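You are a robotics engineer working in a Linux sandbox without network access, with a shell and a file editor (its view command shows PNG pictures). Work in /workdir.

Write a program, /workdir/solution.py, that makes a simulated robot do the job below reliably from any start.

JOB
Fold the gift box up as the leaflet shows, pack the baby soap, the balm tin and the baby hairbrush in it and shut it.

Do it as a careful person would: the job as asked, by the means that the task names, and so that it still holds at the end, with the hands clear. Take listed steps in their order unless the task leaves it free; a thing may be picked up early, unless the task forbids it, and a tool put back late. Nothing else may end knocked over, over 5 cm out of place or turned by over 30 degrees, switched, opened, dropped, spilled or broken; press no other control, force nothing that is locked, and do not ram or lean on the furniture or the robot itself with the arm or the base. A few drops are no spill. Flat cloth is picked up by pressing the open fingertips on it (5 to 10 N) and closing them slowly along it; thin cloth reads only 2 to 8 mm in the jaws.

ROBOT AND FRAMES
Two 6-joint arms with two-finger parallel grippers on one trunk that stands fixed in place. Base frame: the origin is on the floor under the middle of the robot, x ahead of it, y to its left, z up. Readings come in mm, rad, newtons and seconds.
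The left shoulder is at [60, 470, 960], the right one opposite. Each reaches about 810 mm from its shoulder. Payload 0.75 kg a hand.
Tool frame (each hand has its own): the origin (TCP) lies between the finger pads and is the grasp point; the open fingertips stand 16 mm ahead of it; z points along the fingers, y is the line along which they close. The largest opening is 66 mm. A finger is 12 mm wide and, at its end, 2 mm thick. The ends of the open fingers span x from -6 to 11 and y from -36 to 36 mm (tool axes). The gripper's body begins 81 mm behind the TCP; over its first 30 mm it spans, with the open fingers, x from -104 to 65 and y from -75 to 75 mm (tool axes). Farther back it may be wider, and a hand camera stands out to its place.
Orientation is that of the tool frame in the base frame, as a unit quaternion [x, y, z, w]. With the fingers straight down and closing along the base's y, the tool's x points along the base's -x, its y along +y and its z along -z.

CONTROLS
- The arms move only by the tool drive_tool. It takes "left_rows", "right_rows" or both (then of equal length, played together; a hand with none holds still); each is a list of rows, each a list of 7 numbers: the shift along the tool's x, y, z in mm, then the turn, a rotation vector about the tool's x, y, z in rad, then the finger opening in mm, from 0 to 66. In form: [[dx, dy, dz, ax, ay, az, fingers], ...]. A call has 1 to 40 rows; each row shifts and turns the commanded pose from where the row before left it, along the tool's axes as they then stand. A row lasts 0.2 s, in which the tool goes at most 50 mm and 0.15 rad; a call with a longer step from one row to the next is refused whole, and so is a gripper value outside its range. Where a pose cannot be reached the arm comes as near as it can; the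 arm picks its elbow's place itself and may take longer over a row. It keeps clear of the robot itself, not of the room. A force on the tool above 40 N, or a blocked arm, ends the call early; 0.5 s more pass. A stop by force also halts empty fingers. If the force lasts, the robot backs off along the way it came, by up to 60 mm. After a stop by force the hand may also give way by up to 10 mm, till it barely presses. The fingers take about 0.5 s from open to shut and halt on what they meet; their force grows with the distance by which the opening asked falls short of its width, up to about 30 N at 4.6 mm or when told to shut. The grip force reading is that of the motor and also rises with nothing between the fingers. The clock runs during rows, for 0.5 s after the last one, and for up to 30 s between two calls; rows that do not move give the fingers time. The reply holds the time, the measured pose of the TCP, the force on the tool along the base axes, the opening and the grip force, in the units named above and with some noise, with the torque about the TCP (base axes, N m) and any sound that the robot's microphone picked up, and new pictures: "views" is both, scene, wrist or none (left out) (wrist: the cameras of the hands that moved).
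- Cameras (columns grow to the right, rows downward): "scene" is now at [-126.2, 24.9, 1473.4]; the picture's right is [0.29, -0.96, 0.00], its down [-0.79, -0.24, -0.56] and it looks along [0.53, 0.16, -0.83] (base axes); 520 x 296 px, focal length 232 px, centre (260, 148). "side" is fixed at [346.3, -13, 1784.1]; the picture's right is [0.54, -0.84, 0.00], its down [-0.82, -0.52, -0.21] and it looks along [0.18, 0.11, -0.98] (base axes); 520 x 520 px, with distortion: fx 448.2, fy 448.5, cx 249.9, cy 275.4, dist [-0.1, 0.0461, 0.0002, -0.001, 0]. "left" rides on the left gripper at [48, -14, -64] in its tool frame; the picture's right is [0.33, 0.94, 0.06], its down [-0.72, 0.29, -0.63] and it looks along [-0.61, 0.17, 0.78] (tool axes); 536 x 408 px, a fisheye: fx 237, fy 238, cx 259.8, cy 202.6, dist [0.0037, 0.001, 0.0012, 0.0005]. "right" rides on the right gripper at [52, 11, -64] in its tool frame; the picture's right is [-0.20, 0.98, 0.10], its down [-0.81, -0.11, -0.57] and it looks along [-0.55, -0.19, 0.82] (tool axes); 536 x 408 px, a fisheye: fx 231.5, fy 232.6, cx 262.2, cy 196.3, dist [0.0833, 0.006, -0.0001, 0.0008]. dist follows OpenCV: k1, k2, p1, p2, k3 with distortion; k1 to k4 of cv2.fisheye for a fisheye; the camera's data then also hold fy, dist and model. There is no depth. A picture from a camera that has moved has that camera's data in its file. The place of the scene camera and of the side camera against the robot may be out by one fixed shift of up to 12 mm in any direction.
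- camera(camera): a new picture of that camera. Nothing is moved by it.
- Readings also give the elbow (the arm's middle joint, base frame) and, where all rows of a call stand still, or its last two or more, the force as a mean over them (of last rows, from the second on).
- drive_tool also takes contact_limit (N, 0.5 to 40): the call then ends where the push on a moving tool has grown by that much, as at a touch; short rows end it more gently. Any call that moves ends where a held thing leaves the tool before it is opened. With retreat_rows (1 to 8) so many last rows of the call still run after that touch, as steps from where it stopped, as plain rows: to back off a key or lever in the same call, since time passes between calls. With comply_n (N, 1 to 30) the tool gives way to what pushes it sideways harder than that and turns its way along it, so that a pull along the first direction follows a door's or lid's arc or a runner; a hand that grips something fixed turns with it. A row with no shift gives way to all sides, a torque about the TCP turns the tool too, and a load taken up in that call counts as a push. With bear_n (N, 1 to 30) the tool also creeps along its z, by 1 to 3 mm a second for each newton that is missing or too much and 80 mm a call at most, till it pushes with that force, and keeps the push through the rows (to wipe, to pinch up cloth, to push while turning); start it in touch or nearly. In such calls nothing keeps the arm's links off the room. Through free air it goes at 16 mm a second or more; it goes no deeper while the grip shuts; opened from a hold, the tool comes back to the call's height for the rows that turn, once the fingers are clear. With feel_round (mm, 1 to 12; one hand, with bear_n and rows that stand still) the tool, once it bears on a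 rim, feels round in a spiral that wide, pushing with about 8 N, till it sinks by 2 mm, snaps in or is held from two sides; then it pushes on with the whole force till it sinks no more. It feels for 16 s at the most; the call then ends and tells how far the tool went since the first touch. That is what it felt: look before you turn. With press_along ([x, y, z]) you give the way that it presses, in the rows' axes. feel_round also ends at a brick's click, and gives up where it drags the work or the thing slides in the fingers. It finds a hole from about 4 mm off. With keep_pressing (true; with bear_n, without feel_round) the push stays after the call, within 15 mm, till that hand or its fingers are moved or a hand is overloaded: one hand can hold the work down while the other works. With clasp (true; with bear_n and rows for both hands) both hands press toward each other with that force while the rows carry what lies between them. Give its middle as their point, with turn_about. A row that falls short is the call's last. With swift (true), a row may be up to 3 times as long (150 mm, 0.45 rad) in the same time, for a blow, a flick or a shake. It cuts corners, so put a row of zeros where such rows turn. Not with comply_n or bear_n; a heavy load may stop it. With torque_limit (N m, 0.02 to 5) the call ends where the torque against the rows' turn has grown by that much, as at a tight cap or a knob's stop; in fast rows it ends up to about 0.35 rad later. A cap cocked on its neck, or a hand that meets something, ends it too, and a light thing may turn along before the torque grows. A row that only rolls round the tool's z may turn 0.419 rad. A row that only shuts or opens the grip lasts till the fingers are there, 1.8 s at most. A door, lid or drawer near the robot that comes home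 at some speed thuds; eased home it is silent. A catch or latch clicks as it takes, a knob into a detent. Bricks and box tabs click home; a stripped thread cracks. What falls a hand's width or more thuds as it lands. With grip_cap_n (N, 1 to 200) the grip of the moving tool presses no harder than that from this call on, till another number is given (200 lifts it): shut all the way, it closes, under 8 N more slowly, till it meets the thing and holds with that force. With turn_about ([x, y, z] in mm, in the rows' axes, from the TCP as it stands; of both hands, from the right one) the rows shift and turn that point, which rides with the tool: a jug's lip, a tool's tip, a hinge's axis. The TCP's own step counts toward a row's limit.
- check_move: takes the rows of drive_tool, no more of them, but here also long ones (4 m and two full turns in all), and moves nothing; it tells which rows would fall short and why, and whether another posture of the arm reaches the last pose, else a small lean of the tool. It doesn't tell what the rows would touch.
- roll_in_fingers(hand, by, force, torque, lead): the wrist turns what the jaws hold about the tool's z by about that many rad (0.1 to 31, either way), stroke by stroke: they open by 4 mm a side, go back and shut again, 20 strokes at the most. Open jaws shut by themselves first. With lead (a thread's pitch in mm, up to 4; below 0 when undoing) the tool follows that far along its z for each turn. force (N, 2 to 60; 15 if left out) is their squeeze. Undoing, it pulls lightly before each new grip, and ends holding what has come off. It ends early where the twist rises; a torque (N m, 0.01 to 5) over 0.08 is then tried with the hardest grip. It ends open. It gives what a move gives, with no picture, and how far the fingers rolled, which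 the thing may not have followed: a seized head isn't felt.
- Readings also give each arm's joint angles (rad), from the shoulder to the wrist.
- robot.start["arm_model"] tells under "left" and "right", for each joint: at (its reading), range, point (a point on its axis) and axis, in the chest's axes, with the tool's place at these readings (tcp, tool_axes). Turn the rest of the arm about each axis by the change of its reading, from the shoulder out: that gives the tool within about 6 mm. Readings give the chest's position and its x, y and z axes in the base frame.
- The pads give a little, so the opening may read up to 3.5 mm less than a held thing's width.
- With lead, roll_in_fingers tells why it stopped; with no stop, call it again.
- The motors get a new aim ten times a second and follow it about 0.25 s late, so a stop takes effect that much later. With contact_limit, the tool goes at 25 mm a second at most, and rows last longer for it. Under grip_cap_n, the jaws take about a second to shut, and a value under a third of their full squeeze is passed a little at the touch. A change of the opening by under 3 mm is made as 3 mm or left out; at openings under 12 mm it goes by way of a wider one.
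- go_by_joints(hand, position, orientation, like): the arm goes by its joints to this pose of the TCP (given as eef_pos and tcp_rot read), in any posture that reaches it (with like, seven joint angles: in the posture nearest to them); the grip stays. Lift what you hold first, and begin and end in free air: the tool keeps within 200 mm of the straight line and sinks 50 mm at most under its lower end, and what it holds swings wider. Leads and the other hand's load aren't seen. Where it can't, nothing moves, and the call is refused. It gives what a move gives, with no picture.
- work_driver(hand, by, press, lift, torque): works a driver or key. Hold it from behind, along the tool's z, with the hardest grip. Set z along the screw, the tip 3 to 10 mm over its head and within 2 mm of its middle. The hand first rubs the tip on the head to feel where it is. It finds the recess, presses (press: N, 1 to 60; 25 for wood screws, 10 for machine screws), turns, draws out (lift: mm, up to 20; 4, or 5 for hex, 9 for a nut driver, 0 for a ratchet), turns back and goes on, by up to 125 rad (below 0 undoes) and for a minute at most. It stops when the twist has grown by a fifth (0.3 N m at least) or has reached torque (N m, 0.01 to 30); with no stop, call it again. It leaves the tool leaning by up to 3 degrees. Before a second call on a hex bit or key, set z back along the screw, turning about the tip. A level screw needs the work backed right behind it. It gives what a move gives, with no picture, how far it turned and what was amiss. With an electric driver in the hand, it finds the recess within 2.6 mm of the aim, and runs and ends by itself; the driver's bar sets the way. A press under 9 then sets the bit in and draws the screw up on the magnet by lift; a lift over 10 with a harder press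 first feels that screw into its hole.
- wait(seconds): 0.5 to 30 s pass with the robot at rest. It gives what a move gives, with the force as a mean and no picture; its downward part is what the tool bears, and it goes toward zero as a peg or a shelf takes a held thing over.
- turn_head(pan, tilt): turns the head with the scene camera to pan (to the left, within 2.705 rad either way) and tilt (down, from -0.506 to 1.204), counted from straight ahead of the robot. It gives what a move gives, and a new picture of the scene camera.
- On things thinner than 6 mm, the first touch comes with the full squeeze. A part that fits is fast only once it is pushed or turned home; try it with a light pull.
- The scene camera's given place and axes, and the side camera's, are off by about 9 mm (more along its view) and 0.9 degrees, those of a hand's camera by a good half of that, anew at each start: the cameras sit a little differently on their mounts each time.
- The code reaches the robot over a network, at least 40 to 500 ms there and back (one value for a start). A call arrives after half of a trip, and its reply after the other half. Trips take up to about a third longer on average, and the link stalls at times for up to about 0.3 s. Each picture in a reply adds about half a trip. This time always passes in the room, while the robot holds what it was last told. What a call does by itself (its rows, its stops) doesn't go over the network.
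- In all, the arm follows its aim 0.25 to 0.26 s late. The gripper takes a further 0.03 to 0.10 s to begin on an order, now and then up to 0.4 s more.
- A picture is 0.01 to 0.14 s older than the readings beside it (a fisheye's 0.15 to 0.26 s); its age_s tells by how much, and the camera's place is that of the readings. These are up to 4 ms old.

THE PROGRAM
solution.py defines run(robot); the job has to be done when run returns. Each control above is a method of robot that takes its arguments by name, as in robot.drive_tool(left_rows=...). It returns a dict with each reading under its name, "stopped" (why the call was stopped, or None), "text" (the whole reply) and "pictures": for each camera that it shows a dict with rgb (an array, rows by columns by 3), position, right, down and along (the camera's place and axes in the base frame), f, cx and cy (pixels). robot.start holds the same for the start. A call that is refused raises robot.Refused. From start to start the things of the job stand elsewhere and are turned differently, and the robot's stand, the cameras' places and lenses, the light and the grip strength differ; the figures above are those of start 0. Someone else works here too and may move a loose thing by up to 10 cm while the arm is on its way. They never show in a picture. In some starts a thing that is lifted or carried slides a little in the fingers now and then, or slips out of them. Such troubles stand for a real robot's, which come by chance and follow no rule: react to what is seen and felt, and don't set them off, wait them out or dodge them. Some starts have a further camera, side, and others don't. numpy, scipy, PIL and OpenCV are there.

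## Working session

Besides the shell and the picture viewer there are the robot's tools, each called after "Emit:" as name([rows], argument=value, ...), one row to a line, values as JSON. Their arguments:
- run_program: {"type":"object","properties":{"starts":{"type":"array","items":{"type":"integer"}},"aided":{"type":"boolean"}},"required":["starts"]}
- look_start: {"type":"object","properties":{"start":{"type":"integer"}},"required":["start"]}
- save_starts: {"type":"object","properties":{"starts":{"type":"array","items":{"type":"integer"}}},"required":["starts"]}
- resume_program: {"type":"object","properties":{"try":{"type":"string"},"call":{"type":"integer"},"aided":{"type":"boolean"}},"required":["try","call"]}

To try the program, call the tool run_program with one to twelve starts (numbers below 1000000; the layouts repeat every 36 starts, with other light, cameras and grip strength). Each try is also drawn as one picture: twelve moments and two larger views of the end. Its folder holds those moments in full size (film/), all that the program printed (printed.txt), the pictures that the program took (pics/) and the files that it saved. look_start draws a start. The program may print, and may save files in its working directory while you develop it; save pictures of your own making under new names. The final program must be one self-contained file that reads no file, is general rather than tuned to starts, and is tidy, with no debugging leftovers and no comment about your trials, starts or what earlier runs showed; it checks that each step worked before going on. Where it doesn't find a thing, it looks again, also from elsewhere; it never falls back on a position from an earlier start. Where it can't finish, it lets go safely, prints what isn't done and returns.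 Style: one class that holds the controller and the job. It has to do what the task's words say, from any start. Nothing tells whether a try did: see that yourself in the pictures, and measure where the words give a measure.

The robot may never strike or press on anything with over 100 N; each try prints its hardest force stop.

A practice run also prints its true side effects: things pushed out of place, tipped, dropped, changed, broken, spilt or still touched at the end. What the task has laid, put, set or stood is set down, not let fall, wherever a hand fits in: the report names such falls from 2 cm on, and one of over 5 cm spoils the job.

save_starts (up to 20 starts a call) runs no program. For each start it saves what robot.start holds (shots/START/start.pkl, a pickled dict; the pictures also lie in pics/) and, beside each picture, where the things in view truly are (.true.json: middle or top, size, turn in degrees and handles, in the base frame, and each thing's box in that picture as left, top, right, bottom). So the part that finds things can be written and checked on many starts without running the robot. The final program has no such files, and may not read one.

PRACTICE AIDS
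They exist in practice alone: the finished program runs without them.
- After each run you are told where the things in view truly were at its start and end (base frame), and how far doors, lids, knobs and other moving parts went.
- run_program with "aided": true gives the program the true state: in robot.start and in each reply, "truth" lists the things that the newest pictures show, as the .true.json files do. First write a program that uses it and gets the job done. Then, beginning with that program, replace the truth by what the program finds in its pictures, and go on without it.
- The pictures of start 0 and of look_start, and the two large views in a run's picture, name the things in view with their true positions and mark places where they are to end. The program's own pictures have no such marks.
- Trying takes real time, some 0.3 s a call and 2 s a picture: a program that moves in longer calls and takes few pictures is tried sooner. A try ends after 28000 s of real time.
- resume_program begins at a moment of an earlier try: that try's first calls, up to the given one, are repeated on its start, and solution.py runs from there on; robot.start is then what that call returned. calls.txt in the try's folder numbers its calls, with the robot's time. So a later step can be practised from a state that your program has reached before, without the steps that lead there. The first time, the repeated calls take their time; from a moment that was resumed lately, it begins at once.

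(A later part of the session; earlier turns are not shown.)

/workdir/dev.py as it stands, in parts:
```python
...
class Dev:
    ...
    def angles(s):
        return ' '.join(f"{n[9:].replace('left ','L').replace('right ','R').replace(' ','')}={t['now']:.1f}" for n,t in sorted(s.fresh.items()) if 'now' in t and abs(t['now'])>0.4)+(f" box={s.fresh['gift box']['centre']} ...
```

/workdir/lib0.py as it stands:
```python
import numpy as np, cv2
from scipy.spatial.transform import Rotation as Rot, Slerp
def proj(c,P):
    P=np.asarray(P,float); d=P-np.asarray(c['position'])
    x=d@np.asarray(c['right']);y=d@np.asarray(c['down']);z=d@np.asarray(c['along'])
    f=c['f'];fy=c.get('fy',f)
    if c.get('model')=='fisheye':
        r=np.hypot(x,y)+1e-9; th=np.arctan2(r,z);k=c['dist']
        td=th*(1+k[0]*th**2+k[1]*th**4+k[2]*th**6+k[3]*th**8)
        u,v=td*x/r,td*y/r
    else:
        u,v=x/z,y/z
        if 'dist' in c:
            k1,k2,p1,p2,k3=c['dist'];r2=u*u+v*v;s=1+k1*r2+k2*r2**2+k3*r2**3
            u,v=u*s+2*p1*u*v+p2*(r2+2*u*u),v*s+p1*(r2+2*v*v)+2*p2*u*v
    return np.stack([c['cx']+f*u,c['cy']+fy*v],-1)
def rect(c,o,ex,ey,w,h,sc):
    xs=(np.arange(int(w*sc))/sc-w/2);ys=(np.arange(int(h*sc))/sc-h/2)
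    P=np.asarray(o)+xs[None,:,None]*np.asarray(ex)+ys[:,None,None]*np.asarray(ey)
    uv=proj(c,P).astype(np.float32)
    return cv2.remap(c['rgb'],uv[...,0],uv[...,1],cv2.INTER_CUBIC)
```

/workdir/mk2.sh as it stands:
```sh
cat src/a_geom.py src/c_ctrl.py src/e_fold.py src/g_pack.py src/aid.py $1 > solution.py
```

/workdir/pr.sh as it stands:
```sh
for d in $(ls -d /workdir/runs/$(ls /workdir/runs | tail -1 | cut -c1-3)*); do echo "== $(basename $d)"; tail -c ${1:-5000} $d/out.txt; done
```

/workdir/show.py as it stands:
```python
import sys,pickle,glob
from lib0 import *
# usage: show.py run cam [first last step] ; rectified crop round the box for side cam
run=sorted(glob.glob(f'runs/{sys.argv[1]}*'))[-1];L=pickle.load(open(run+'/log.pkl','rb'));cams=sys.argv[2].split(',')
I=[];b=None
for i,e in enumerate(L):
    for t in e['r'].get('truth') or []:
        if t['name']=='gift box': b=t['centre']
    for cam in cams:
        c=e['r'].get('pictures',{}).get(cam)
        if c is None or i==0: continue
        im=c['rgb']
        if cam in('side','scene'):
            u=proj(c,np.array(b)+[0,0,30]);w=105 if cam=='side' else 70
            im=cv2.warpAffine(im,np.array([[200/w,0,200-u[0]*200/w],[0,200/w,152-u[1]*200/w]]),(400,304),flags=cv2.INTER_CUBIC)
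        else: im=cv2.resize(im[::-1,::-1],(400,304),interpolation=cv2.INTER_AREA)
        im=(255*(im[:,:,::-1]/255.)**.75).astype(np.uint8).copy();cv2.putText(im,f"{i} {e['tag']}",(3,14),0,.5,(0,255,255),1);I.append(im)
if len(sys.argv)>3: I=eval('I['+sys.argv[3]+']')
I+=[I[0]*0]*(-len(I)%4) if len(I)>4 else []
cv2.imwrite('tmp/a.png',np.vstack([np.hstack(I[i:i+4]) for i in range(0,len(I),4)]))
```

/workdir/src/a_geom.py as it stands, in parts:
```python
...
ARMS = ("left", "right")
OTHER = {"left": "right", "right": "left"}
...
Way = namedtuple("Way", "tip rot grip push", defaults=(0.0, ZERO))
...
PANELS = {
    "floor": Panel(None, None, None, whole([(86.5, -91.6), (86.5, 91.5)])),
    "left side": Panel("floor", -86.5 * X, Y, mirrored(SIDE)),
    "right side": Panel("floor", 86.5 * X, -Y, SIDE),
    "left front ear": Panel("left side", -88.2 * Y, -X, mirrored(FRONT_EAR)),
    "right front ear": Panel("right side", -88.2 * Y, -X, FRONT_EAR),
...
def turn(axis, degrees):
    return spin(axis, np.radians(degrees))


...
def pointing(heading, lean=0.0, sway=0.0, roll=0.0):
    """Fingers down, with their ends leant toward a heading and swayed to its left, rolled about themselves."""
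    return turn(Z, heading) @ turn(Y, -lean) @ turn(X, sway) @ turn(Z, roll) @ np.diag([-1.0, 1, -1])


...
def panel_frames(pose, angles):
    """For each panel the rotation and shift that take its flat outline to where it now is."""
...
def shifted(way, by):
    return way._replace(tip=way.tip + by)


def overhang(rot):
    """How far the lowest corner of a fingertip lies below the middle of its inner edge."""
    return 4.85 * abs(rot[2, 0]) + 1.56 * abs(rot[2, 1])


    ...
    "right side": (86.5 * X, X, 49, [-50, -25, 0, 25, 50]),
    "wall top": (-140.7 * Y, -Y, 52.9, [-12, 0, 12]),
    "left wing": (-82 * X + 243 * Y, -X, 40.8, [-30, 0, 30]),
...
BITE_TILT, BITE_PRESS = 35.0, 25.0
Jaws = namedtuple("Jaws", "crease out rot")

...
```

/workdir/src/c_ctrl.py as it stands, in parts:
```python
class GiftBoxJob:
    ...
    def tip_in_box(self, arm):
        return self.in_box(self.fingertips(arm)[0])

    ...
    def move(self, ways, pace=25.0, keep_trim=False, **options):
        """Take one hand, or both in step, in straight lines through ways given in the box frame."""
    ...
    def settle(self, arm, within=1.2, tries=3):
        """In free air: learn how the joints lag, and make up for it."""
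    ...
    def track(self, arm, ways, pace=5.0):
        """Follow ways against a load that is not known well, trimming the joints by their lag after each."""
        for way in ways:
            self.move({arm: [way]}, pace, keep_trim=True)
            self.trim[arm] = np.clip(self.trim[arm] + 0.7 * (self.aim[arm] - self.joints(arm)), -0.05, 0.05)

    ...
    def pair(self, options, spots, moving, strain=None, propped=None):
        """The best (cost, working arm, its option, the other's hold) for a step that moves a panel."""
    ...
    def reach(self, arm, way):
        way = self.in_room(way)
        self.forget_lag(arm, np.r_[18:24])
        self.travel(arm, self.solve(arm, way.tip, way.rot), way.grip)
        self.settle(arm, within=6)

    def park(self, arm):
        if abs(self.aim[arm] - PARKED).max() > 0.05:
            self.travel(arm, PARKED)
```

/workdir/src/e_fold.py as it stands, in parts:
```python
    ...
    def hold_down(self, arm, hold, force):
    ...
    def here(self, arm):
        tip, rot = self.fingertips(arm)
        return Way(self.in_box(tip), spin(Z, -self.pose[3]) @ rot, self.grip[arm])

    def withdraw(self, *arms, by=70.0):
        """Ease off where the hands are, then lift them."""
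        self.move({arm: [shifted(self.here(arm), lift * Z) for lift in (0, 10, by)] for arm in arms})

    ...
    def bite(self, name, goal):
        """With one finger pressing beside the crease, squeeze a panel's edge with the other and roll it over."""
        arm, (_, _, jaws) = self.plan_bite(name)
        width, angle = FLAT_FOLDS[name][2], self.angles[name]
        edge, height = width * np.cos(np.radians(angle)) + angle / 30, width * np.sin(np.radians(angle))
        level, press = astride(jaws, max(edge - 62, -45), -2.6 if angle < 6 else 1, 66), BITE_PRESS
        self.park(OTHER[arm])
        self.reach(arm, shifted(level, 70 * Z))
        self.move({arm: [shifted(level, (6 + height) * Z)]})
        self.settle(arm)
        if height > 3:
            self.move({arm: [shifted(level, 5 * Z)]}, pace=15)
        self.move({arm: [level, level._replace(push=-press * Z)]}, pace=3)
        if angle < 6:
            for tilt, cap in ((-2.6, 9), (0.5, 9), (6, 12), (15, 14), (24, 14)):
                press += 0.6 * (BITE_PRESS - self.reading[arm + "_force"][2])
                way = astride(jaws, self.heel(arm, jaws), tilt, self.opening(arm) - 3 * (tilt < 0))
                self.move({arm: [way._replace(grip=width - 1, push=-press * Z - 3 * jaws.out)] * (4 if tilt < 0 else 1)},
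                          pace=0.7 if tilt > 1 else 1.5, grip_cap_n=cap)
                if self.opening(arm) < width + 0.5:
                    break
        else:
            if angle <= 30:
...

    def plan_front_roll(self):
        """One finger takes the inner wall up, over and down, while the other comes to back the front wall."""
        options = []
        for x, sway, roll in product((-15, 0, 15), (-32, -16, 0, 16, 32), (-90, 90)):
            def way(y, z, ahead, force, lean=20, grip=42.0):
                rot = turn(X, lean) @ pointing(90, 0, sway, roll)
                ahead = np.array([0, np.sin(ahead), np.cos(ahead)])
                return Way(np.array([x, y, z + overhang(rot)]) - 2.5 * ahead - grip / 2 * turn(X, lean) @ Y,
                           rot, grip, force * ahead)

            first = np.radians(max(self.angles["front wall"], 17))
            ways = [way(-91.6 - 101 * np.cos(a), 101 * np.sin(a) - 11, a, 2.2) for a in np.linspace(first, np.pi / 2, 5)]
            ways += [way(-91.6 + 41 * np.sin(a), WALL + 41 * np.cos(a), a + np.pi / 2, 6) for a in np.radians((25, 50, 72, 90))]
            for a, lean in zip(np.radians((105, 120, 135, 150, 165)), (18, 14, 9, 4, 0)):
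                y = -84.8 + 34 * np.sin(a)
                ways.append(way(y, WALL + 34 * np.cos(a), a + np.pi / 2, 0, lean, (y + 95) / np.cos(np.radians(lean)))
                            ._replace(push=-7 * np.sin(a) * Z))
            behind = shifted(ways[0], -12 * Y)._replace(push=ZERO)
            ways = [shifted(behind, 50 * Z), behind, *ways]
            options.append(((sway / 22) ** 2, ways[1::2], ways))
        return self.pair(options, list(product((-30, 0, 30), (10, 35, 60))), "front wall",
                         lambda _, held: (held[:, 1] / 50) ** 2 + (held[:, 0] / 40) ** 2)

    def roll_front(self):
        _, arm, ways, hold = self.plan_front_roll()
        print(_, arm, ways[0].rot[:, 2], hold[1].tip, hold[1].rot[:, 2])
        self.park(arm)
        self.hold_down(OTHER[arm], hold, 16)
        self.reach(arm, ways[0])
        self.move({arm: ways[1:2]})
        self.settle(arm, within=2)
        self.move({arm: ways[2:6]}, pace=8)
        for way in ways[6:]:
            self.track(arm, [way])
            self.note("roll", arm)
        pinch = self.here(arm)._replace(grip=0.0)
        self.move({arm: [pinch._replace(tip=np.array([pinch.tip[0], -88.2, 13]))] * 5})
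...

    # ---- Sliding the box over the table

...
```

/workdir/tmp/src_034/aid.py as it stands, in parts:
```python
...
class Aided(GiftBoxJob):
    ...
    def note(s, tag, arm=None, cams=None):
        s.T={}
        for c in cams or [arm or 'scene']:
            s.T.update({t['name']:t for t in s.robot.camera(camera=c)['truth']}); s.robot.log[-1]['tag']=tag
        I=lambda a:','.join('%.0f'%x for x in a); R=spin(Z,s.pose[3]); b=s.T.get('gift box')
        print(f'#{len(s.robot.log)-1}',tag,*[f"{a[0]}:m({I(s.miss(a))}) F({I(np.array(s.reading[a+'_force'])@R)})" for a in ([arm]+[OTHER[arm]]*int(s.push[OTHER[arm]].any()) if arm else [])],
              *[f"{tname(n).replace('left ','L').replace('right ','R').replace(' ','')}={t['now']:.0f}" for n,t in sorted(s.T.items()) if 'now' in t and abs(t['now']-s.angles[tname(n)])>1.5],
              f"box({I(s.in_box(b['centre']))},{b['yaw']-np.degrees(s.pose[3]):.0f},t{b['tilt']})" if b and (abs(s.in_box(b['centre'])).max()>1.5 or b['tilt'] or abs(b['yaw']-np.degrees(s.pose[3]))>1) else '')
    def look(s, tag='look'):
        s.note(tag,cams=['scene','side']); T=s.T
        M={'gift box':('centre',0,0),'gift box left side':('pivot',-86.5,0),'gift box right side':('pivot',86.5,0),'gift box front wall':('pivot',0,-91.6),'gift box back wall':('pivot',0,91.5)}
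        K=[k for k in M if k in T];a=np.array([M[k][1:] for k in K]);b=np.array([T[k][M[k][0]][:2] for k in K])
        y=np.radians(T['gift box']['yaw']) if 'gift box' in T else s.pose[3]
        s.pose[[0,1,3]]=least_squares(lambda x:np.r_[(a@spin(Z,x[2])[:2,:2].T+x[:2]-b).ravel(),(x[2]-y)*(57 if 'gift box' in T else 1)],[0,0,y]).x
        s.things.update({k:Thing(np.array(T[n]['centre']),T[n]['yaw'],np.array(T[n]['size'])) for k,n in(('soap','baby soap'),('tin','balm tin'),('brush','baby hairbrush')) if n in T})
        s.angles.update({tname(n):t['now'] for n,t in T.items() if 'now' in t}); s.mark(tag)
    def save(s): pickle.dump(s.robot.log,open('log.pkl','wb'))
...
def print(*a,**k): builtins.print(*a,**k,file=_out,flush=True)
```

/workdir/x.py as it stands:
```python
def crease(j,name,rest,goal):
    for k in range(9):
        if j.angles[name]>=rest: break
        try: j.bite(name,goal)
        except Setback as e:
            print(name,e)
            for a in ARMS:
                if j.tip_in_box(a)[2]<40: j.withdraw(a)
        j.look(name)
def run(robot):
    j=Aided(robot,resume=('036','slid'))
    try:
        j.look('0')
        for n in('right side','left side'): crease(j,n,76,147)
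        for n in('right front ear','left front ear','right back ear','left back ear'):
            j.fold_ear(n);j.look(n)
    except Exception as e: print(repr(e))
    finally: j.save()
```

```bash
cd /workdir && export OMP_NUM_THREADS=1
python3 - <<'E'
p='src/e_fold.py';s=open(p).read()
a=s.index('    def plan_front_roll');b=s.index('    # ---- Sliding the box')
s=s[:a]+'''    def plan_front_roll(self):
        """One finger takes the inner wall up, over and down, while the other comes to back the front wall."""
        frames, options = panel_frames(np.zeros(4), self.angles), []
        edge = frames["inner wall"][0] @ (-193.6 * Y) + frames["inner wall"][1] - PANELS["front wall"].hinge
        path = ROLL_PATH[ROLL_PATH[:, 0] > min(edge[1], -20)]
        first = [min(edge[1], -20), np.interp(edge[1], *ROLL_PATH[:5, :2].T), 28, 0, 0, 0]
        first[1] = np.clip(first[1], 1, max(1, edge[2] - 20))
        for x, sway, roll in product((-15, 0, 15), (-32, -16, 0, 16, 32), (-90, 90)):
            ways = []
            for y, z, lean, grip, *push in [np.add(first, [-12, 0, 0, 0, 0, 0]), first, *path]:
                rot = turn(X, lean) @ pointing(90, 0, sway, roll)
                tip = PANELS["front wall"].hinge + [x, y, z + overhang(rot)] - grip / 2 * turn(X, lean) @ Y
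                ways.append(Way(tip, rot, grip, np.r_[0, push]))
            ways = [shifted(ways[0], 60 * Z), *ways]
            options.append(((sway / 22) ** 2, ways[-1::-2], ways))
        return self.pair(options, list(product((-30, 0, 30), (10, 35, 60))), "front wall",
                         lambda _, held: (held[:, 1] / 50) ** 2 + (held[:, 0] / 40) ** 2)

    def roll_front(self):
        _, arm, ways, hold = self.plan_front_roll()
        print(_, arm, ways[0].rot[:, 2], hold[1].tip, hold[1].rot[:, 2])
        self.park(arm)
        self.hold_down(OTHER[arm], hold, 16)
        self.reach(arm, ways[0])
        self.move({arm: ways[1:2]})
        self.settle(arm, within=2)
        for way in ways[2:]:
            self.track(arm, [way])
            self.note("roll", arm, [arm, "side"])
        self.move({arm: [ways[-1]._replace(grip=0.0)] * 5}, keep_trim=True, grip_cap_n=15)
        self.note("pinch", arm, [arm, "side"])
        print(self.reading[arm + "_grip_width"])
        self.move({arm: [self.here(arm)._replace(grip=24.0)] * 3}, grip_cap_n=200)
        self.withdraw(*ARMS)

'''+s[b:]
open(p,'w').write(s)
p='src/a_geom.py';s=open(p).read()
s=s.replace('''Jaws = namedtuple''','''# The leading fingertip's way round the front wall, from its crease: y, z, lean, opening, push along y and z.
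ROLL_PATH = np.array([
    (-97, 12, 28, 0, 2, 0), (-80, 36, 28, 0, 2, 0), (-52, 54, 28, 0, 2, 0), (-25, 59, 28, 0, 2, 0),
    (0, 60, 26, 0, 3, 0), (10, 66, 24, 30, 4, -1), (22, 66, 22, 60, 4, -3), (31, 57, 20, 60, 2, -4),
    (35, 46, 16, 56, 0, -4), (32, 35, 11, 42, 0, -3), (25, 26, 6, 30, 0, -2), (17, 19, 0, 20, 0, 0),
    (13, 15, 0, 18, 0, 0)], float)
Jaws = namedtuple''')
open(p,'w').write(s)
E
cat > x0.py <<'E'
def crease(j,name,rest,goal):
    for k in range(9):
        if j.angles[name]+(name=='wall top')*j.angles['inner wall']>=rest: break
        try: j.bite(name,goal)
        except Setback as e:
            print(name,e)
            for a in ARMS:
                if j.tip_in_box(a)[2]<40: j.withdraw(a)
        j.look(name)
E
cat x0.py - > x.py <<'E'
def run(robot):
    j=Aided(robot,resume=('050','left back ear'))
    try:
        j.look('0')
        crease(j,'wall top',16,147)
        j.look('ajar')
        j.roll_front();j.look('rolled')
    except Exception as e:
        import traceback;print(traceback.format_exc())
    finally: j.save()
E
sed -i 's/width, angle = FLAT_FOLDS\[name\]\[2\], self.angles\[name\]$/width, angle = FLAT_FOLDS[name][2], self.angles[name] + (name == "wall top") * self.angles["inner wall"]/' src/e_fold.py
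sh mk2.sh x.py
```

```text
(no output)
```

Emit:
resume_program(try="050_start32", call=273, aided=true)

```text
start 32: the program ran to its end; ended at 596 s after 26 calls; force stops 1, the hardest at 40 N; side effects: none; picture: runs/051_start32/film.png
truly, at the start (base frame, mm): gift box middle [457.0, 95.0, 740.0], turned 14.0 degrees; baby soap middle [346.0, -157.0, 750.0], turned 79.0 degrees; gift box inside top [457.0, 97.0, 741.0], turned 14.0 degrees; balm tin middle [319.0, -75.0, 748.0], turned 162.0 degrees; baby hairbrush middle [639.0, -236.0, 748.0], turned 158.0 degrees; gift box left side middle [349.0, 68.0, 740.0], turned to 0.0 degrees (shut 90.0, open 0.0); gift box left back ear middle [322.0, 181.0, 740.0], turned to 0.0 degrees (shut 90.0, open 0.0); gift box left front ear middle [378.0, -46.0, 740.0], turned to -0.0 degrees (shut 90.0, open 0.0); gift box inner wall middle [498.0, -72.0, 740.0], turned to 0.0 degrees (shut 90.0, open 0.0); gift box back wall middle [429.0, 208.0, 740.0], turned to -0.0 degrees (shut 90.0, open 0.0); gift box front wall middle [485.0, -18.0, 740.0], turned to -0.0 degrees (shut 90.0, open 0.0); gift box wall top middle [492.0, -45.0, 740.0], turned to -0.0 degrees (shut 90.0, open 0.0); gift box right side middle [565.0, 122.0, 740.0], turned to 0.0 degrees (shut 90.0, open 0.0); gift box left lid wing middle [304.0, 294.0, 740.0], turned to 0.0 degrees (shut 90.0, open 0.0); gift box lid middle [402.0, 315.0, 740.0], turned to 0.0 degrees (shut 90.0, open 0.0); gift box right back ear middle [537.0, 234.0, 740.0], turned to 0.0 degrees (shut 90.0, open 0.0)
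truly, at the end (base frame, mm): gift box middle [394.0, 98.0, 740.0], turned -5.0 degrees; baby soap middle [379.0, -303.0, 750.0], turned 14.0 degrees; gift box inside top [394.0, 100.0, 741.0], turned -5.0 degrees; balm tin middle [487.0, -310.0, 748.0], turned 103.0 degrees; baby hairbrush middle [639.0, -236.0, 748.0], turned 158.0 degrees; gift box right side middle [488.0, 91.0, 763.0], turned to 72.1 degrees (shut 90.0, open 0.0); gift box right front ear middle [453.0, -2.0, 772.0], turned to 75.6 degrees (shut 90.0, open 0.0); gift box right back ear middle [499.0, 206.0, 762.0], turned to -2.7 degrees (shut 90.0, open 0.0); gift box left side middle [305.0, 106.0, 764.0], turned to 82.3 degrees (shut 90.0, open 0.0); gift box left front ear middle [323.0, 5.0, 768.0], turned to 68.2 degrees (shut 90.0, open 0.0); gift box front wall middle [385.0, -17.0, 740.0], turned to 0.0 degrees (shut 90.0, open 0.0); gift box back wall middle [404.0, 214.0, 740.0], turned to -0.0 degrees (shut 90.0, open 0.0); gift box wall top middle [382.0, -45.0, 740.0], turned to 0.1 degrees (shut 90.0, open 0.0); gift box left back ear middle [312.0, 221.0, 763.0], turned to -6.3 degrees (shut 90.0, open 0.0); gift box inner wall middle [380.0, -73.0, 740.0], turned to 0.2 degrees (shut 90.0, open 0.0); gift box lid middle [413.0, 325.0, 740.0], turned to 0.0 degrees (shut 90.0, open 0.0)
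truly, parts that move: gift box left side turns from 90 (shut) to 0 (open) degrees: 0 at the start, 0 to 144.5 on the way, 82.3 at the end; gift box left back ear turns from 90 (shut) to 0 (open) degrees: 0 at the start, -22.6 to 0.7 on the way, -6.3 at the end; gift box left front ear turns from 90 (shut) to 0 (open) degrees: -0 at the start, -22.6 to 125.3 on the way, 68.2 at the end; gift box inner wall turns from 90 (shut) to 0 (open) degrees: 0 at the start, 0 to 0.2 on the way, 0.2 at the end; gift box back wall turns from 90 (shut) to 0 (open) degrees: -0 at the start, -0 to 0.1 on the way, -0 at the end; gift box front wall turns from 90 (shut) to 0 (open) degrees: -0 at the start, -0 to 0.2 on the way, 0 at the end; gift box wall top turns from 90 (shut) to 0 (open) degrees: -0 at the start, -0 to 0.1 on the way, 0.1 at the end; gift box right side turns from 90 (shut) to 0 (open) degrees: 0 at the start, 0 to 142 on the way, 72.1 at the end
```

```bash
cd /workdir && sh pr.sh
```

```text
== 051_start32
#2 0 Lbackear=-6 Lfrontear=125 Lside=84 Rbackear=-3 box(3,2,0,-2,t0)
   ! 3 left hand out of reach, approached as far as the arm can: row 18 (row 18: joint 6 at its end (1 is at the shoulder); short by 15.0 mm and 0.105 rad)
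wall top a pose was out of reach
#7 wall top Lfrontear=68 Lside=82 box(-3,60,0,-8,t0)
wall top out of reach
#9 wall top 
wall top out of reach
#11 wall top 
wall top out of reach
#13 wall top 
wall top out of reach
#15 wall top 
wall top out of reach
#17 wall top 
wall top out of reach
#19 wall top 
wall top out of reach
#21 wall top 
wall top out of reach
#23 wall top 
#25 ajar 
3.5659183844491955 right [ 0.    0.47 -0.88] [ 0.   60.    3.15] [ 0.04 -0.36 -0.93]
   ! 26 right hand out of reach, approached as far as the arm can: row 11 (row 11: joint 6 at its end (1 is at the shoulder); short by 24.0 mm and 0.105 rad)
Traceback (most recent call last):
  File "solution.py", line 832, in run
    j.roll_front();j.look('rolled')
    ~~~~~~~~~~~~^^
  File "solution.py", line 657, in roll_front
    self.park(arm)
    ~~~~~~~~~^^^^^
  File "solution.py", line 525, in park
    self.travel(arm, PARKED)
    ~~~~~~~~~~~^^^^^^^^^^^^^
  File "solution.py", line 515, in travel
    self.drive({arm: [(q, grip, ZERO, np.zeros(6)) for q in path]})
    ~~~~~~~~~~^^^^^^^^^^^^^^^^^^^^^^^^^^^^^^^^^^^^^^^^^^^^^^^^^^^^^
  File "solution.py", line 789, in drive
    super().drive(steps, **o)
    ~~~~~~~~~~~~~^^^^^^^^^^^^
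  File "solution.py", line 333, in drive
    raise Setback("a pose was out of reach")
<run_path>.Setback: a pose was out of reach
```

```bash
cd /workdir && tail -2 runs/050_start32/calls.txt | cut -c1-150; echo 'tail -1 $d/calls.txt | cut -c1-60' > /dev/null; cat > pr.sh <<'E'
for d in $(ls -d /workdir/runs/$(ls /workdir/runs | tail -1 | cut -c1-3)*); do echo "== $(basename $d) last call: $(tail -1 $d/calls.txt | cut -c1-20)"; tail -c ${1:-5000} $d/out.txt; done
E
```

```text
314 658.7 s camera
315 659.2 s camera
```

Emit:
resume_program(try="050_start32", call=315, aided=true)

```text
start 32: the program ran to its end; ended at 871 s after 126 calls; force stops 1, the hardest at 48 N; side effects: none; picture: runs/052_start32/film.png
truly, at the start (base frame, mm): gift box middle [457.0, 95.0, 740.0], turned 14.0 degrees; baby soap middle [346.0, -157.0, 750.0], turned 79.0 degrees; gift box inside top [457.0, 97.0, 741.0], turned 14.0 degrees; balm tin middle [319.0, -75.0, 748.0], turned 162.0 degrees; baby hairbrush middle [639.0, -236.0, 748.0], turned 158.0 degrees; gift box left side middle [349.0, 68.0, 740.0], turned to 0.0 degrees (shut 90.0, open 0.0); gift box left back ear middle [322.0, 181.0, 740.0], turned to 0.0 degrees (shut 90.0, open 0.0); gift box left front ear middle [378.0, -46.0, 740.0], turned to -0.0 degrees (shut 90.0, open 0.0); gift box inner wall middle [498.0, -72.0, 740.0], turned to 0.0 degrees (shut 90.0, open 0.0); gift box back wall middle [429.0, 208.0, 740.0], turned to -0.0 degrees (shut 90.0, open 0.0); gift box front wall middle [485.0, -18.0, 740.0], turned to -0.0 degrees (shut 90.0, open 0.0); gift box wall top middle [492.0, -45.0, 740.0], turned to -0.0 degrees (shut 90.0, open 0.0); gift box right side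 middle [565.0, 122.0, 740.0], turned to 0.0 degrees (shut 90.0, open 0.0); gift box left lid wing middle [304.0, 294.0, 740.0], turned to 0.0 degrees (shut 90.0, open 0.0); gift box lid middle [402.0, 315.0, 740.0], turned to 0.0 degrees (shut 90.0, open 0.0); gift box right back ear middle [537.0, 234.0, 740.0], turned to 0.0 degrees (shut 90.0, open 0.0)
truly, at the end (base frame, mm): gift box middle [399.0, 33.0, 740.0], turned 5.0 degrees; baby soap middle [379.0, -303.0, 750.0], turned 14.0 degrees; gift box inside top [399.0, 35.0, 741.0], turned 5.0 degrees; balm tin middle [487.0, -310.0, 748.0], turned 103.0 degrees; baby hairbrush middle [639.0, -236.0, 748.0], turned 158.0 degrees; gift box inner wall middle [410.0, -102.0, 785.0], turned to 83.5 degrees (shut 90.0, open 0.0); gift box right front ear middle [474.0, -57.0, 772.0], turned to 75.8 degrees (shut 90.0, open 0.0); gift box wall top middle [411.0, -107.0, 760.0], turned to 1.0 degrees (shut 90.0, open 0.0); gift box front wall middle [408.0, -81.0, 749.0], turned to 23.0 degrees (shut 90.0, open 0.0); gift box right back ear middle [459.0, 128.0, 771.0], turned to 86.3 degrees (shut 90.0, open 0.0); gift box left front ear middle [342.0, -66.0, 771.0], turned to 79.4 degrees (shut 90.0, open 0.0); gift box left back ear middle [325.0, 120.0, 770.0], turned to 79.9 degrees (shut 90.0, open 0.0); gift box back wall middle [389.0, 149.0, 740.0], turned to -0.0 degrees (shut 90.0, open 0.0); gift box right side middle [493.0, 41.0, 763.0], turned to 72.1 degrees (shut 90.0, open 0.0); gift box left side middle [306.0, 25.0, 763.0], turned to 74.5 degrees (shut 90.0, open 0.0); gift box lid middle [380.0, 259.0, 740.0], turned to -0.0 degrees (shut 90.0, open 0.0)
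truly, parts that move: gift box left side turns from 90 (shut) to 0 (open) degrees: 0 at the start, 0 to 83.9 on the way, 74.5 at the end; gift box left back ear turns from 90 (shut) to 0 (open) degrees: 0 at the start, -6.3 to 143.4 on the way, 79.9 at the end; gift box left front ear turns from 90 (shut) to 0 (open) degrees: -0 at the start, -0 to 142.2 on the way, 79.4 at the end; gift box inner wall turns from 90 (shut) to 0 (open) degrees: 0 at the start, 0 to 148.6 on the way, 83.5 at the end; gift box back wall turns from 90 (shut) to 0 (open) degrees: -0 at the start, -0 to -0 on the way, -0 at the end; gift box front wall turns from 90 (shut) to 0 (open) degrees: -0 at the start, -0.1 to 55.9 on the way, 23 at the end; gift box wall top turns from 90 (shut) to 0 (open) degrees: -0 at the start, -0 to 14.2 on the way, 1 at the end; gift box right side turns from 90 (shut) to 0 (open) degrees: 0 at the start, 0 to 74.5 on the way, 72.1 at the end
```

```bash
cd /workdir && sh pr.sh
```

```text
== 052_start32 last call: 441 870.2 s camera
#2 0 
wall top right t24 w58 h-7.0 #19 wall top innerwall=4 
wall top right t24 w58 h-7.4 wall top stopped in row 1 (right hand): the force on the tool passed its limit at 48 N (the readings are from after the stop); the commanded pose is now the measured one
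#35 wall top innerwall=6 
wall top right t35 w55 h-7.4 #50 wall top innerwall=11 
wall top right t35 w55 h-8.6 #65 wall top innerwall=17 
#67 ajar 
6.512586857071902 right [ 0.    0.47 -0.88] [ 0.   35.    3.12] [-0.07 -0.35 -0.93]
#80 roll r:m(0,-0,-0) F(-2,-1,1) l:m(-0,1,1) F(1,1,17) 
#83 roll r:m(1,0,0) F(-2,-2,-2) l:m(-0,1,1) F(-1,1,16) frontwall=2 innerwall=23 walltop=3 
#86 roll r:m(0,-2,0) F(-2,-2,-2) l:m(-0,1,1) F(-0,2,17) frontwall=10 innerwall=36 walltop=10 
#89 roll r:m(2,-2,2) F(-2,-4,-0) l:m(-0,1,1) F(-1,1,16) frontwall=21 innerwall=53 walltop=14 
#92 roll r:m(3,-1,2) F(-2,-5,1) l:m(-0,1,1) F(-1,2,17) frontwall=33 innerwall=78 walltop=14 
#95 roll r:m(3,1,2) F(-2,-4,3) l:m(-0,1,1) F(-1,1,18) frontwall=56 innerwall=86 Rfrontear=77 walltop=12 
#98 roll r:m(1,3,3) F(1,-3,3) l:m(-0,1,1) F(-1,1,17) frontwall=46 innerwall=91 walltop=10 
#101 roll r:m(-2,0,-2) F(1,-4,4) l:m(-0,1,1) F(-1,2,18) frontwall=21 innerwall=100 walltop=10 
#104 roll r:m(-2,-3,-5) F(-1,-3,4) l:m(-0,1,1) F(-0,0,17) frontwall=17 innerwall=121 Rfrontear=79 walltop=10 
#107 roll r:m(-1,-5,-3) F(-3,-4,3) l:m(-0,1,1) F(0,0,15) frontwall=20 innerwall=135 Lfrontear=85 Rfrontear=85 walltop=10 
#110 roll r:m(0,-0,1) F(-1,-4,2) l:m(-0,1,1) F(-0,1,16) frontwall=26 innerwall=144 Lfrontear=88 Rfrontear=88 walltop=8 
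#113 roll r:m(0,3,2) F(-2,-4,3) l:m(-0,1,1) F(0,0,16) frontwall=28 innerwall=149 Lfrontear=89 Rfrontear=89 walltop=8 
#116 roll r:m(-2,3,1) F(-3,-3,1) l:m(-0,1,1) F(0,0,16) frontwall=23 innerwall=86 
#119 roll r:m(0,2,3) F(1,-0,1) l:m(-0,1,1) F(0,1,17) frontwall=23 innerwall=86 
#122 pinch r:m(-1,-1,-1) F(-1,-2,0) l:m(-0,1,1) F(0,-0,17) frontwall=23 innerwall=86 
0.0
#126 rolled frontwall=23 innerwall=84 
```

```bash
cd /workdir && grep -H -i -E "walltop|innerwall|wall top" runs/0[0-4]*/out.txt runs/0[0-4]*/printed.txt | cut -c1-220 | head -20; python3 show.py 052 right,side '-34:-2'
```

```text
runs/045_start26/out.txt:#110 t35 w57/54 h-7.9 r:m(-1,-0,-1) F(-1,-2,21) innerwall=17 walltop=27 
runs/045_start26/out.txt:#114 wall top innerwall=2 walltop=8 box(-0,-2,-0,-0,t0)
runs/045_start32/out.txt:wall top out of reach
runs/045_start6/out.txt:#89 t35 w55/54 h-5.0 l:m(0,-1,-0) F(-1,0,22) innerwall=15 walltop=27 
runs/045_start6/out.txt:#93 wall top walltop=9 box(2,-1,0,0,t0)
runs/007_start32/printed.txt:{'stopped': None, 'text': 'every row is in reach', 'every row is in reach': '', 'truth': [{'name': 'gift box', 'centre': [457.0, 95.0, 740.0], 'size': [173.0, 183.0, 3.0], 'yaw': 14.0, 'tilt'
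```

```bash
cd /workdir && export OMP_NUM_THREADS=1 && sed -i 's/^        print(name,arm,"t%d w%.0f h%.1f".*$/        self.note("t%d w%.0f h%.1f g%.0f" % (tilt, self.opening(arm), self.heel(arm, jaws), self.reading[arm + "_gripper_force"]), arm)/' src/e_fold.py && cat x0.py - > x.py <<'E'
def run(robot):
    j=Aided(robot,resume=('036','slid') if robot.start['clock']>1 else None)
    try:
        j.look('0')
        crease(j,'wall top',60,160)
    except Exception as e:
        import traceback;print(traceback.format_exc())
    finally: j.save()
E
sh mk2.sh x.py
```

```text
(no output)
```

Emit:
resume_program(try="036_start32", call=42, aided=true)

```text
start 32: the program ran to its end; ended at 339 s after 131 calls; force stops 0; side effects: none; picture: runs/053_start32/film.png
truly, at the start (base frame, mm): gift box middle [457.0, 95.0, 740.0], turned 14.0 degrees; baby soap middle [346.0, -157.0, 750.0], turned 79.0 degrees; gift box inside top [457.0, 97.0, 741.0], turned 14.0 degrees; balm tin middle [319.0, -75.0, 748.0], turned 162.0 degrees; baby hairbrush middle [639.0, -236.0, 748.0], turned 158.0 degrees; gift box left side middle [349.0, 68.0, 740.0], turned to 0.0 degrees (shut 90.0, open 0.0); gift box left back ear middle [322.0, 181.0, 740.0], turned to 0.0 degrees (shut 90.0, open 0.0); gift box left front ear middle [378.0, -46.0, 740.0], turned to -0.0 degrees (shut 90.0, open 0.0); gift box inner wall middle [498.0, -72.0, 740.0], turned to 0.0 degrees (shut 90.0, open 0.0); gift box back wall middle [429.0, 208.0, 740.0], turned to -0.0 degrees (shut 90.0, open 0.0); gift box front wall middle [485.0, -18.0, 740.0], turned to -0.0 degrees (shut 90.0, open 0.0); gift box wall top middle [492.0, -45.0, 740.0], turned to -0.0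 degrees (shut 90.0, open 0.0); gift box right side middle [565.0, 122.0, 740.0], turned to 0.0 degrees (shut 90.0, open 0.0); gift box left lid wing middle [304.0, 294.0, 740.0], turned to 0.0 degrees (shut 90.0, open 0.0); gift box lid middle [402.0, 315.0, 740.0], turned to 0.0 degrees (shut 90.0, open 0.0); gift box right back ear middle [537.0, 234.0, 740.0], turned to 0.0 degrees (shut 90.0, open 0.0)
truly, at the end (base frame, mm): gift box middle [433.0, 25.0, 740.0], turned 1.0 degrees; baby soap middle [379.0, -303.0, 750.0], turned 14.0 degrees; gift box inside top [433.0, 27.0, 741.0], turned 1.0 degrees; balm tin middle [487.0, -310.0, 748.0], turned 103.0 degrees; baby hairbrush middle [639.0, -236.0, 748.0], turned 158.0 degrees; gift box inner wall middle [435.0, -124.0, 764.0], turned to 84.3 degrees (shut 90.0, open 0.0); gift box wall top middle [435.0, -119.0, 740.0], turned to 1.5 degrees (shut 90.0, open 0.0); gift box front wall middle [435.0, -91.0, 740.0], turned to 0.0 degrees (shut 90.0, open 0.0); gift box left front ear middle [324.0, -94.0, 740.0], turned to 0.0 degrees (shut 90.0, open 0.0); gift box right front ear middle [546.0, -90.0, 740.0], turned to 0.0 degrees (shut 90.0, open 0.0); gift box left side middle [321.0, 23.0, 740.0], turned to 0.0 degrees (shut 90.0, open 0.0); gift box right side middle [544.0, 27.0, 740.0], turned to 0.0 degrees (shut 90.0, open 0.0); gift box back wall middle [430.0, 142.0, 740.0], turned to -0.0 degrees (shut 90.0, open 0.0); gift box left back ear middle [320.0, 139.0, 740.0], turned to 0.0 degrees (shut 90.0, open 0.0); gift box right back ear middle [541.0, 143.0, 740.0], turned to 0.0 degrees (shut 90.0, open 0.0); gift box lid middle [428.0, 253.0, 740.0], turned to 0.0 degrees (shut 90.0, open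 0.0)
truly, parts that move: gift box left side turns from 90 (shut) to 0 (open) degrees: 0 at the start, 0 to 0 on the way, 0 at the end; gift box left back ear turns from 90 (shut) to 0 (open) degrees: 0 at the start, 0 to 0 on the way, 0 at the end; gift box left front ear turns from 90 (shut) to 0 (open) degrees: -0 at the start, -0 to -0 on the way, 0 at the end; gift box inner wall turns from 90 (shut) to 0 (open) degrees: 0 at the start, 0 to 151.2 on the way, 84.3 at the end; gift box back wall turns from 90 (shut) to 0 (open) degrees: -0 at the start, -0.1 to -0 on the way, -0 at the end; gift box front wall turns from 90 (shut) to 0 (open) degrees: -0 at the start, -0.1 to -0 on the way, 0 at the end; gift box wall top turns from 90 (shut) to 0 (open) degrees: -0 at the start, -0 to 14.1 on the way, 1.5 at the end; gift box right side turns from 90 (shut) to 0 (open) degrees: 0 at the start, 0 to 0 on the way, 0 at the end
```

```bash
cd /workdir && sh pr.sh
```

```text
== 053_start32 last call: 173 338.8 s camera
#2 0 
#15 t24 w59 h-8.1 g12 r:m(-1,-0,-2) F(-1,-5,27) innerwall=18 walltop=14 
#19 wall top innerwall=3 box(-0,-2,0,-0,t0)
#31 t24 w60 h-9.5 g11 r:m(-1,-0,-3) F(-0,-6,28) innerwall=24 walltop=12 
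#35 wall top innerwall=7 
#47 t35 w56 h-7.0 g2 r:m(-1,-0,-2) F(-1,-2,20) innerwall=34 walltop=14 
#51 wall top innerwall=13 box(-1,-2,0,-0,t0)
#60 t35 w54 h-7.5 g2 r:m(-3,1,-2) F(-3,-4,23) innerwall=42 walltop=12 
#64 wall top innerwall=18 
#74 t35 w53 h-8.3 g0 r:m(-2,1,-3) F(-2,-3,22) innerwall=49 walltop=11 
#78 wall top innerwall=23 
#87 t35 w50 h-7.9 g0 r:m(-3,0,-2) F(-1,-2,21) innerwall=55 walltop=11 
#91 wall top innerwall=27 
#99 t35 w48 h-13.0 g0 r:m(-2,1,-2) F(-3,-3,23) innerwall=56 walltop=12 
#103 wall top innerwall=31 
#112 t35 w17 h-10.2 g0 r:m(-3,-1,-3) F(-3,-4,24) innerwall=108 walltop=11 box(-1,-2,0,-0,t0)
#116 wall top innerwall=58 
#127 t25 w18 h-26.4 g0 r:m(-2,1,-1) F(-0,1,24) innerwall=151 walltop=4 box(-1,-2,0,-0,t0)
#131 wall top innerwall=84 
```

Emit:
run_program(starts=[26,6], aided=true)

```text
start 26: the program ran to its end; ended at 223 s after 120 calls; force stops 0; side effects: none; picture: runs/054_start26/film.png
truly, at the start (base frame, mm): gift box middle [392.0, 60.0, 737.0], turned 5.0 degrees; baby soap middle [384.0, -190.0, 747.0], turned -95.0 degrees; gift box inside top [392.0, 62.0, 739.0], turned 5.0 degrees; balm tin middle [253.0, -188.0, 747.0], turned -15.0 degrees; baby hairbrush middle [520.0, -233.0, 746.0], turned 85.0 degrees; gift box left side middle [281.0, 51.0, 737.0], turned to 0.0 degrees (shut 90.0, open 0.0); gift box front wall middle [402.0, -56.0, 737.0], turned to -0.0 degrees (shut 90.0, open 0.0); gift box left front ear middle [291.0, -66.0, 737.0], turned to -0.0 degrees (shut 90.0, open 0.0); gift box back wall middle [383.0, 176.0, 737.0], turned to -0.0 degrees (shut 90.0, open 0.0); gift box left back ear middle [272.0, 167.0, 737.0], turned to 0.0 degrees (shut 90.0, open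 0.0); gift box wall top middle [404.0, -83.0, 737.0], turned to -0.0 degrees (shut 90.0, open 0.0); gift box right side middle [503.0, 69.0, 737.0], turned to 0.0 degrees (shut 90.0, open 0.0); gift box inner wall middle [406.0, -111.0, 737.0], turned to 0.0 degrees (shut 90.0, open 0.0); gift box right front ear middle [513.0, -48.0, 737.0], turned to -0.0 degrees (shut 90.0, open 0.0); gift box right back ear middle [493.0, 185.0, 737.0], turned to 0.0 degrees (shut 90.0, open 0.0); gift box lid middle [374.0, 287.0, 737.0], turned to 0.0 degrees (shut 90.0, open 0.0)
truly, at the end (base frame, mm): gift box middle [398.0, 73.0, 737.0], turned 5.0 degrees; baby soap middle [384.0, -190.0, 747.0], turned -95.0 degrees; gift box inside top [398.0, 74.0, 739.0], turned 5.0 degrees; balm tin middle [253.0, -188.0, 747.0], turned -15.0 degrees; baby hairbrush middle [520.0, -233.0, 746.0], turned 85.0 degrees; gift box inner wall middle [412.0, -78.0, 761.0], turned to 79.5 degrees (shut 90.0, open 0.0); gift box wall top middle [412.0, -71.0, 737.0], turned to 1.4 degrees (shut 90.0, open 0.0); gift box front wall middle [409.0, -43.0, 737.0], turned to 0.0 degrees (shut 90.0, open 0.0); gift box left front ear middle [299.0, -55.0, 737.0], turned to 0.1 degrees (shut 90.0, open 0.0); gift box right front ear middle [520.0, -34.0, 737.0], turned to 0.0 degrees (shut 90.0, open 0.0); gift box left side middle [287.0, 62.0, 737.0], turned to 0.0 degrees (shut 90.0, open 0.0); gift box right side middle [509.0, 83.0, 737.0], turned to 0.0 degrees (shut 90.0, open 0.0); gift box back wall middle [387.0, 188.0, 737.0], turned to -0.1 degrees (shut 90.0, open 0.0); gift box left back ear middle [276.0, 177.0, 737.0], turned to -0.0 degrees (shut 90.0, open 0.0); gift box right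 back ear middle [497.0, 198.0, 737.0], turned to -0.0 degrees (shut 90.0, open 0.0); gift box lid flap middle [366.0, 405.0, 737.0], turned to 0.0 degrees (shut 90.0, open 0.0)
truly, parts that move: gift box left side turns from 90 (shut) to 0 (open) degrees: 0 at the start, 0 to 0 on the way, 0 at the end; gift box front wall turns from 90 (shut) to 0 (open) degrees: -0 at the start, -0.1 to -0 on the way, 0 at the end; gift box left front ear turns from 90 (shut) to 0 (open) degrees: -0 at the start, -0 to 0.1 on the way, 0.1 at the end; gift box back wall turns from 90 (shut) to 0 (open) degrees: -0 at the start, -0.1 to -0 on the way, -0.1 at the end; gift box left back ear turns from 90 (shut) to 0 (open) degrees: 0 at the start, 0 to 0 on the way, -0 at the end; gift box wall top turns from 90 (shut) to 0 (open) degrees: -0 at the start, -0 to 14.5 on the way, 1.4 at the end; gift box right side turns from 90 (shut) to 0 (open) degrees: 0 at the start, 0 to 0 on the way, 0 at the end; gift box inner wall turns from 90 (shut) to 0 (open) degrees: 0 at the start, -0.1 to 143.1 on the way, 79.5 at the end

start 6: the program ran to its end; ended at 97 s after 64 calls; force stops 0; side effects: none; picture: runs/054_start6/film.png
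truly, at the start (base frame, mm): gift box middle [440.0, 76.0, 746.0], turned -24.0 degrees; baby soap middle [308.0, -125.0, 756.0], turned 122.0 degrees; gift box inside top [441.0, 77.0, 747.0], turned -24.0 degrees; balm tin middle [457.0, -188.0, 755.0], turned 37.0 degrees; baby hairbrush middle [615.0, -53.0, 754.0], turned -53.0 degrees; gift box left side middle [339.0, 122.0, 746.0], turned to 0.0 degrees (shut 90.0, open 0.0); gift box left back ear middle [386.0, 227.0, 746.0], turned to 0.0 degrees (shut 90.0, open 0.0); gift box left front ear middle [290.0, 15.0, 746.0], turned to -0.0 degrees (shut 90.0, open 0.0); gift box inner wall middle [369.0, -80.0, 746.0], turned to 0.0 degrees (shut 90.0, open 0.0); gift box wall top middle [380.0, -55.0, 746.0], turned to -0.0 degrees (shut 90.0, open 0.0); gift box back wall middle [488.0, 182.0, 746.0], turned to -0.0 degrees (shut 90.0, open 0.0); gift box front wall middle [392.0, -30.0, 746.0], turned to -0.0 degrees (shut 90.0, open 0.0); gift box right front ear middle [493.0, -77.0, 746.0], turned to -0.0 degrees (shut 90.0, open 0.0); gift box left lid wing middle [443.0, 328.0, 746.0], turned to 0.0 degrees (shut 90.0, open 0.0); gift box right side middle [541.0, 30.0, 746.0], turned to 0.0 degrees (shut 90.0, open 0.0); gift box lid middle [533.0, 283.0, 746.0], turned to 0.0 degrees (shut 90.0, open 0.0)
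truly, at the end (base frame, mm): gift box middle [439.0, 65.0, 746.0], turned -24.0 degrees; baby soap middle [307.0, -131.0, 756.0], turned 126.0 degrees; gift box inside top [439.0, 66.0, 747.0], turned -24.0 degrees; balm tin middle [457.0, -188.0, 755.0], turned 37.0 degrees; baby hairbrush middle [615.0, -53.0, 754.0], turned -53.0 degrees; gift box inner wall middle [368.0, -91.0, 749.0], turned to 6.1 degrees (shut 90.0, open 0.0); gift box wall top middle [379.0, -67.0, 746.0], turned to 0.3 degrees (shut 90.0, open 0.0); gift box front wall middle [390.0, -41.0, 746.0], turned to -0.0 degrees (shut 90.0, open 0.0); gift box left front ear middle [289.0, 4.0, 746.0], turned to 0.0 degrees (shut 90.0, open 0.0); gift box right front ear middle [491.0, -88.0, 746.0], turned to 0.0 degrees (shut 90.0, open 0.0); gift box left side middle [337.0, 111.0, 746.0], turned to 0.0 degrees (shut 90.0, open 0.0); gift box right side middle [540.0, 19.0, 746.0], turned to 0.0 degrees (shut 90.0, open 0.0); gift box back wall middle [487.0, 170.0, 746.0], turned to 0.0 degrees (shut 90.0, open 0.0); gift box left back ear middle [386.0, 216.0, 746.0], turned to 0.0 degrees (shut 90.0, open 0.0); gift box right back ear middle [588.0, 124.0, 746.0], turned to 0.0 degrees (shut 90.0, open 0.0); gift box lid middle [533.0, 271.0, 746.0], turned to 0.0 degrees (shut 90.0, open 0.0)
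truly, parts that move: gift box left side turns from 90 (shut) to 0 (open) degrees: 0 at the start, 0 to 0 on the way, 0 at the end; gift box left back ear turns from 90 (shut) to 0 (open) degrees: 0 at the start, 0 to 0 on the way, 0 at the end; gift box left front ear turns from 90 (shut) to 0 (open) degrees: -0 at the start, -0 to -0 on the way, 0 at the end; gift box inner wall turns from 90 (shut) to 0 (open) degrees: 0 at the start, 0 to 22.1 on the way, 6.1 at the end; gift box wall top turns from 90 (shut) to 0 (open) degrees: -0 at the start, -0 to 14.6 on the way, 0.3 at the end; gift box back wall turns from 90 (shut) to 0 (open) degrees: -0 at the start, -0 to -0 on the way, 0 at the end; gift box front wall turns from 90 (shut) to 0 (open) degrees: -0 at the start, -0.1 to -0 on the way, -0 at the end; gift box right front ear turns from 90 (shut) to 0 (open) degrees: -0 at the start, -0 to -0 on the way, 0 at the end
```

```bash
cd /workdir && sh pr.sh
```

```text
== 054_start26 last call: 120 223.1 s camera
#2 0 
#12 t24 w61 h-12.6 g12 r:m(-2,1,-2) F(-2,-7,26) innerwall=19 walltop=14 
#16 wall top innerwall=4 
#29 t24 w61 h-12.2 g12 r:m(-3,1,-1) F(-2,-6,26) innerwall=26 walltop=13 
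#33 wall top innerwall=7 
#44 t35 w55 h-8.7 g5 r:m(0,1,-2) F(-5,-6,20) innerwall=39 walltop=12 
#48 wall top innerwall=16 box(1,2,-0,0,t0)
#60 t35 w52 h-7.5 g1 r:m(-1,1,-2) F(-1,-0,20) innerwall=47 walltop=12 
#64 wall top innerwall=21 
#73 t35 w50 h-8.8 g0 r:m(-2,0,-2) F(-5,-4,22) innerwall=55 walltop=11 
#77 wall top innerwall=26 
#86 t35 w48 h-9.6 g0 r:m(-0,1,-2) F(-3,-2,22) innerwall=60 walltop=12 
#90 wall top innerwall=30 
#100 t35 w21 h-5.2 g0 r:m(-1,1,-4) F(-1,1,20) innerwall=97 walltop=8 
#104 wall top innerwall=52 box(3,5,-0,1,t0)
#116 t25 w19 h-25.7 g0 r:m(-1,-1,-1) F(-4,-4,27) innerwall=143 walltop=6 box(-1,-2,-0,-0,t0)
#120 wall top innerwall=80 box(2,3,-0,-0,t0)
== 054_start6 last call: 64 97.0 s camera
#2 0 
#13 t24 w56 h-6.0 g8 l:m(1,-0,-1) F(3,-5,20) innerwall=18 walltop=15 
#17 wall top innerwall=3 
#30 t24 w53 h-1.0 g6 l:m(0,-2,-1) F(1,-3,21) innerwall=19 walltop=14 box(-1,-2,0,-0,t0)
#34 wall top innerwall=4 box(2,-6,0,1,t0)
#48 t24 w55 h-3.5 g6 l:m(-0,1,-0) F(-0,-1,22) innerwall=22 walltop=14 box(-0,-3,0,-1,t0)
#52 wall top innerwall=6 box(2,-4,0,0,t0)
wall top out of reach
#54 wall top 
wall top out of reach
#56 wall top 
wall top out of reach
#58 wall top 
wall top out of reach
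#60 wall top 
wall top out of reach
#62 wall top 
wall top out of reach
#64 wall top 
```

```bash
cd /workdir && export OMP_NUM_THREADS=1
python3 - <<'E'
p='src/e_fold.py';s=open(p).read()
a=s.index('    def plan_front_roll');b=s.index('    def roll_front')
s=s[:a]+'''    def plan_front_roll(self):
        """One finger stands the inner wall up and takes it over and down, while the other backs the front wall."""
        front, curl = self.angles["front wall"], self.angles["wall top"] + self.angles["inner wall"]
        arc = np.radians(np.linspace(front + 12, 100, 7))
        low = 55 * np.sin(arc[0])
        edge = -56 * np.cos(np.radians(front)) - 46 * max(np.cos(np.radians(front + curl)), 0.1)
        path = [(edge - 14, low - 11, 28, 0, 0, 0), (edge - 2, low - 11, 28, 0, 1, 0), (edge + 2, low, 28, 0, 2, 0)]
        path += [(-55 * np.cos(a), 55 * np.sin(a), 28, np.interp(a, (1, 1.7), (0, 24)), 6 * np.cos(a - 0.3), -6 * np.sin(a - 0.3))
                 for a in arc] + TUCK_PATH
        options = []
        for x, sway, roll in product((-15, 0, 15), (-32, -16, 0, 16, 32), (-90, 90)):
            ways = []
            for y, z, lean, grip, *push in path:
                rot = turn(X, lean) @ pointing(90, 0, sway, roll)
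                tip = PANELS["front wall"].hinge + [x, y, z + overhang(rot)] - grip / 2 * turn(X, lean) @ Y
                ways.append(Way(tip, rot, grip, np.r_[0, push]))
            ways = [shifted(ways[0], 60 * Z), *ways]
            options.append(((sway / 22) ** 2, ways[-1::-2], ways))
        return self.pair(options, list(product((-30, 0, 30), (10, 35, 60))), "front wall",
                         lambda _, held: (held[:, 1] / 50) ** 2 + (held[:, 0] / 40) ** 2)

'''+s[b:]
s=s.replace('(name == "wall top") * self.angles["inner wall"]','(name == "inner wall") * self.angles["wall top"]')
s=s.replace("(15, 14), (24, 14)):","(15, 14), (24, 14), (BITE_TILT, 13)):")
open(p,'w').write(s)
p='src/a_geom.py';s=open(p).read()
a=s.index("# The leading fingertip's way");b=s.index('Jaws = namedtuple')
s=s[:a]+'''# The leading fingertip's way down the inner wall, from the front crease: y, z, lean, opening, push along y and z.
TUCK_PATH = [(20, 51, 24, 25, 1, -5), (24, 41, 19, 28, 0, -4), (23, 31, 13, 26, 0, -3), (18, 23, 7, 20, 0, -2),
             (13, 17, 0, 15, 0, 0)]
'''+s[b:]
s=s.replace('"wall top": (-140.7 * Y, -Y, 52.9, [-12, 0, 12])','"inner wall": (-147.5 * Y, -Y, 46.1, [-12, 0, 12])')
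open(p,'w').write(s)
E
sed -i "s/(name=='wall top')\*j.angles\['inner wall'\]/(name=='inner wall')*j.angles['wall top']/" x0.py
cat x0.py - > x.py <<'E'
def run(robot):
    j=Aided(robot,resume=('050','left back ear'))
    try:
        j.look('0')
        crease(j,'inner wall',14,147)
        j.look('ajar')
        j.roll_front();j.look('rolled')
    except Exception as e:
        import traceback;print(traceback.format_exc())
    finally: j.save()
E
sh mk2.sh x.py
```

```text
(no output)
```

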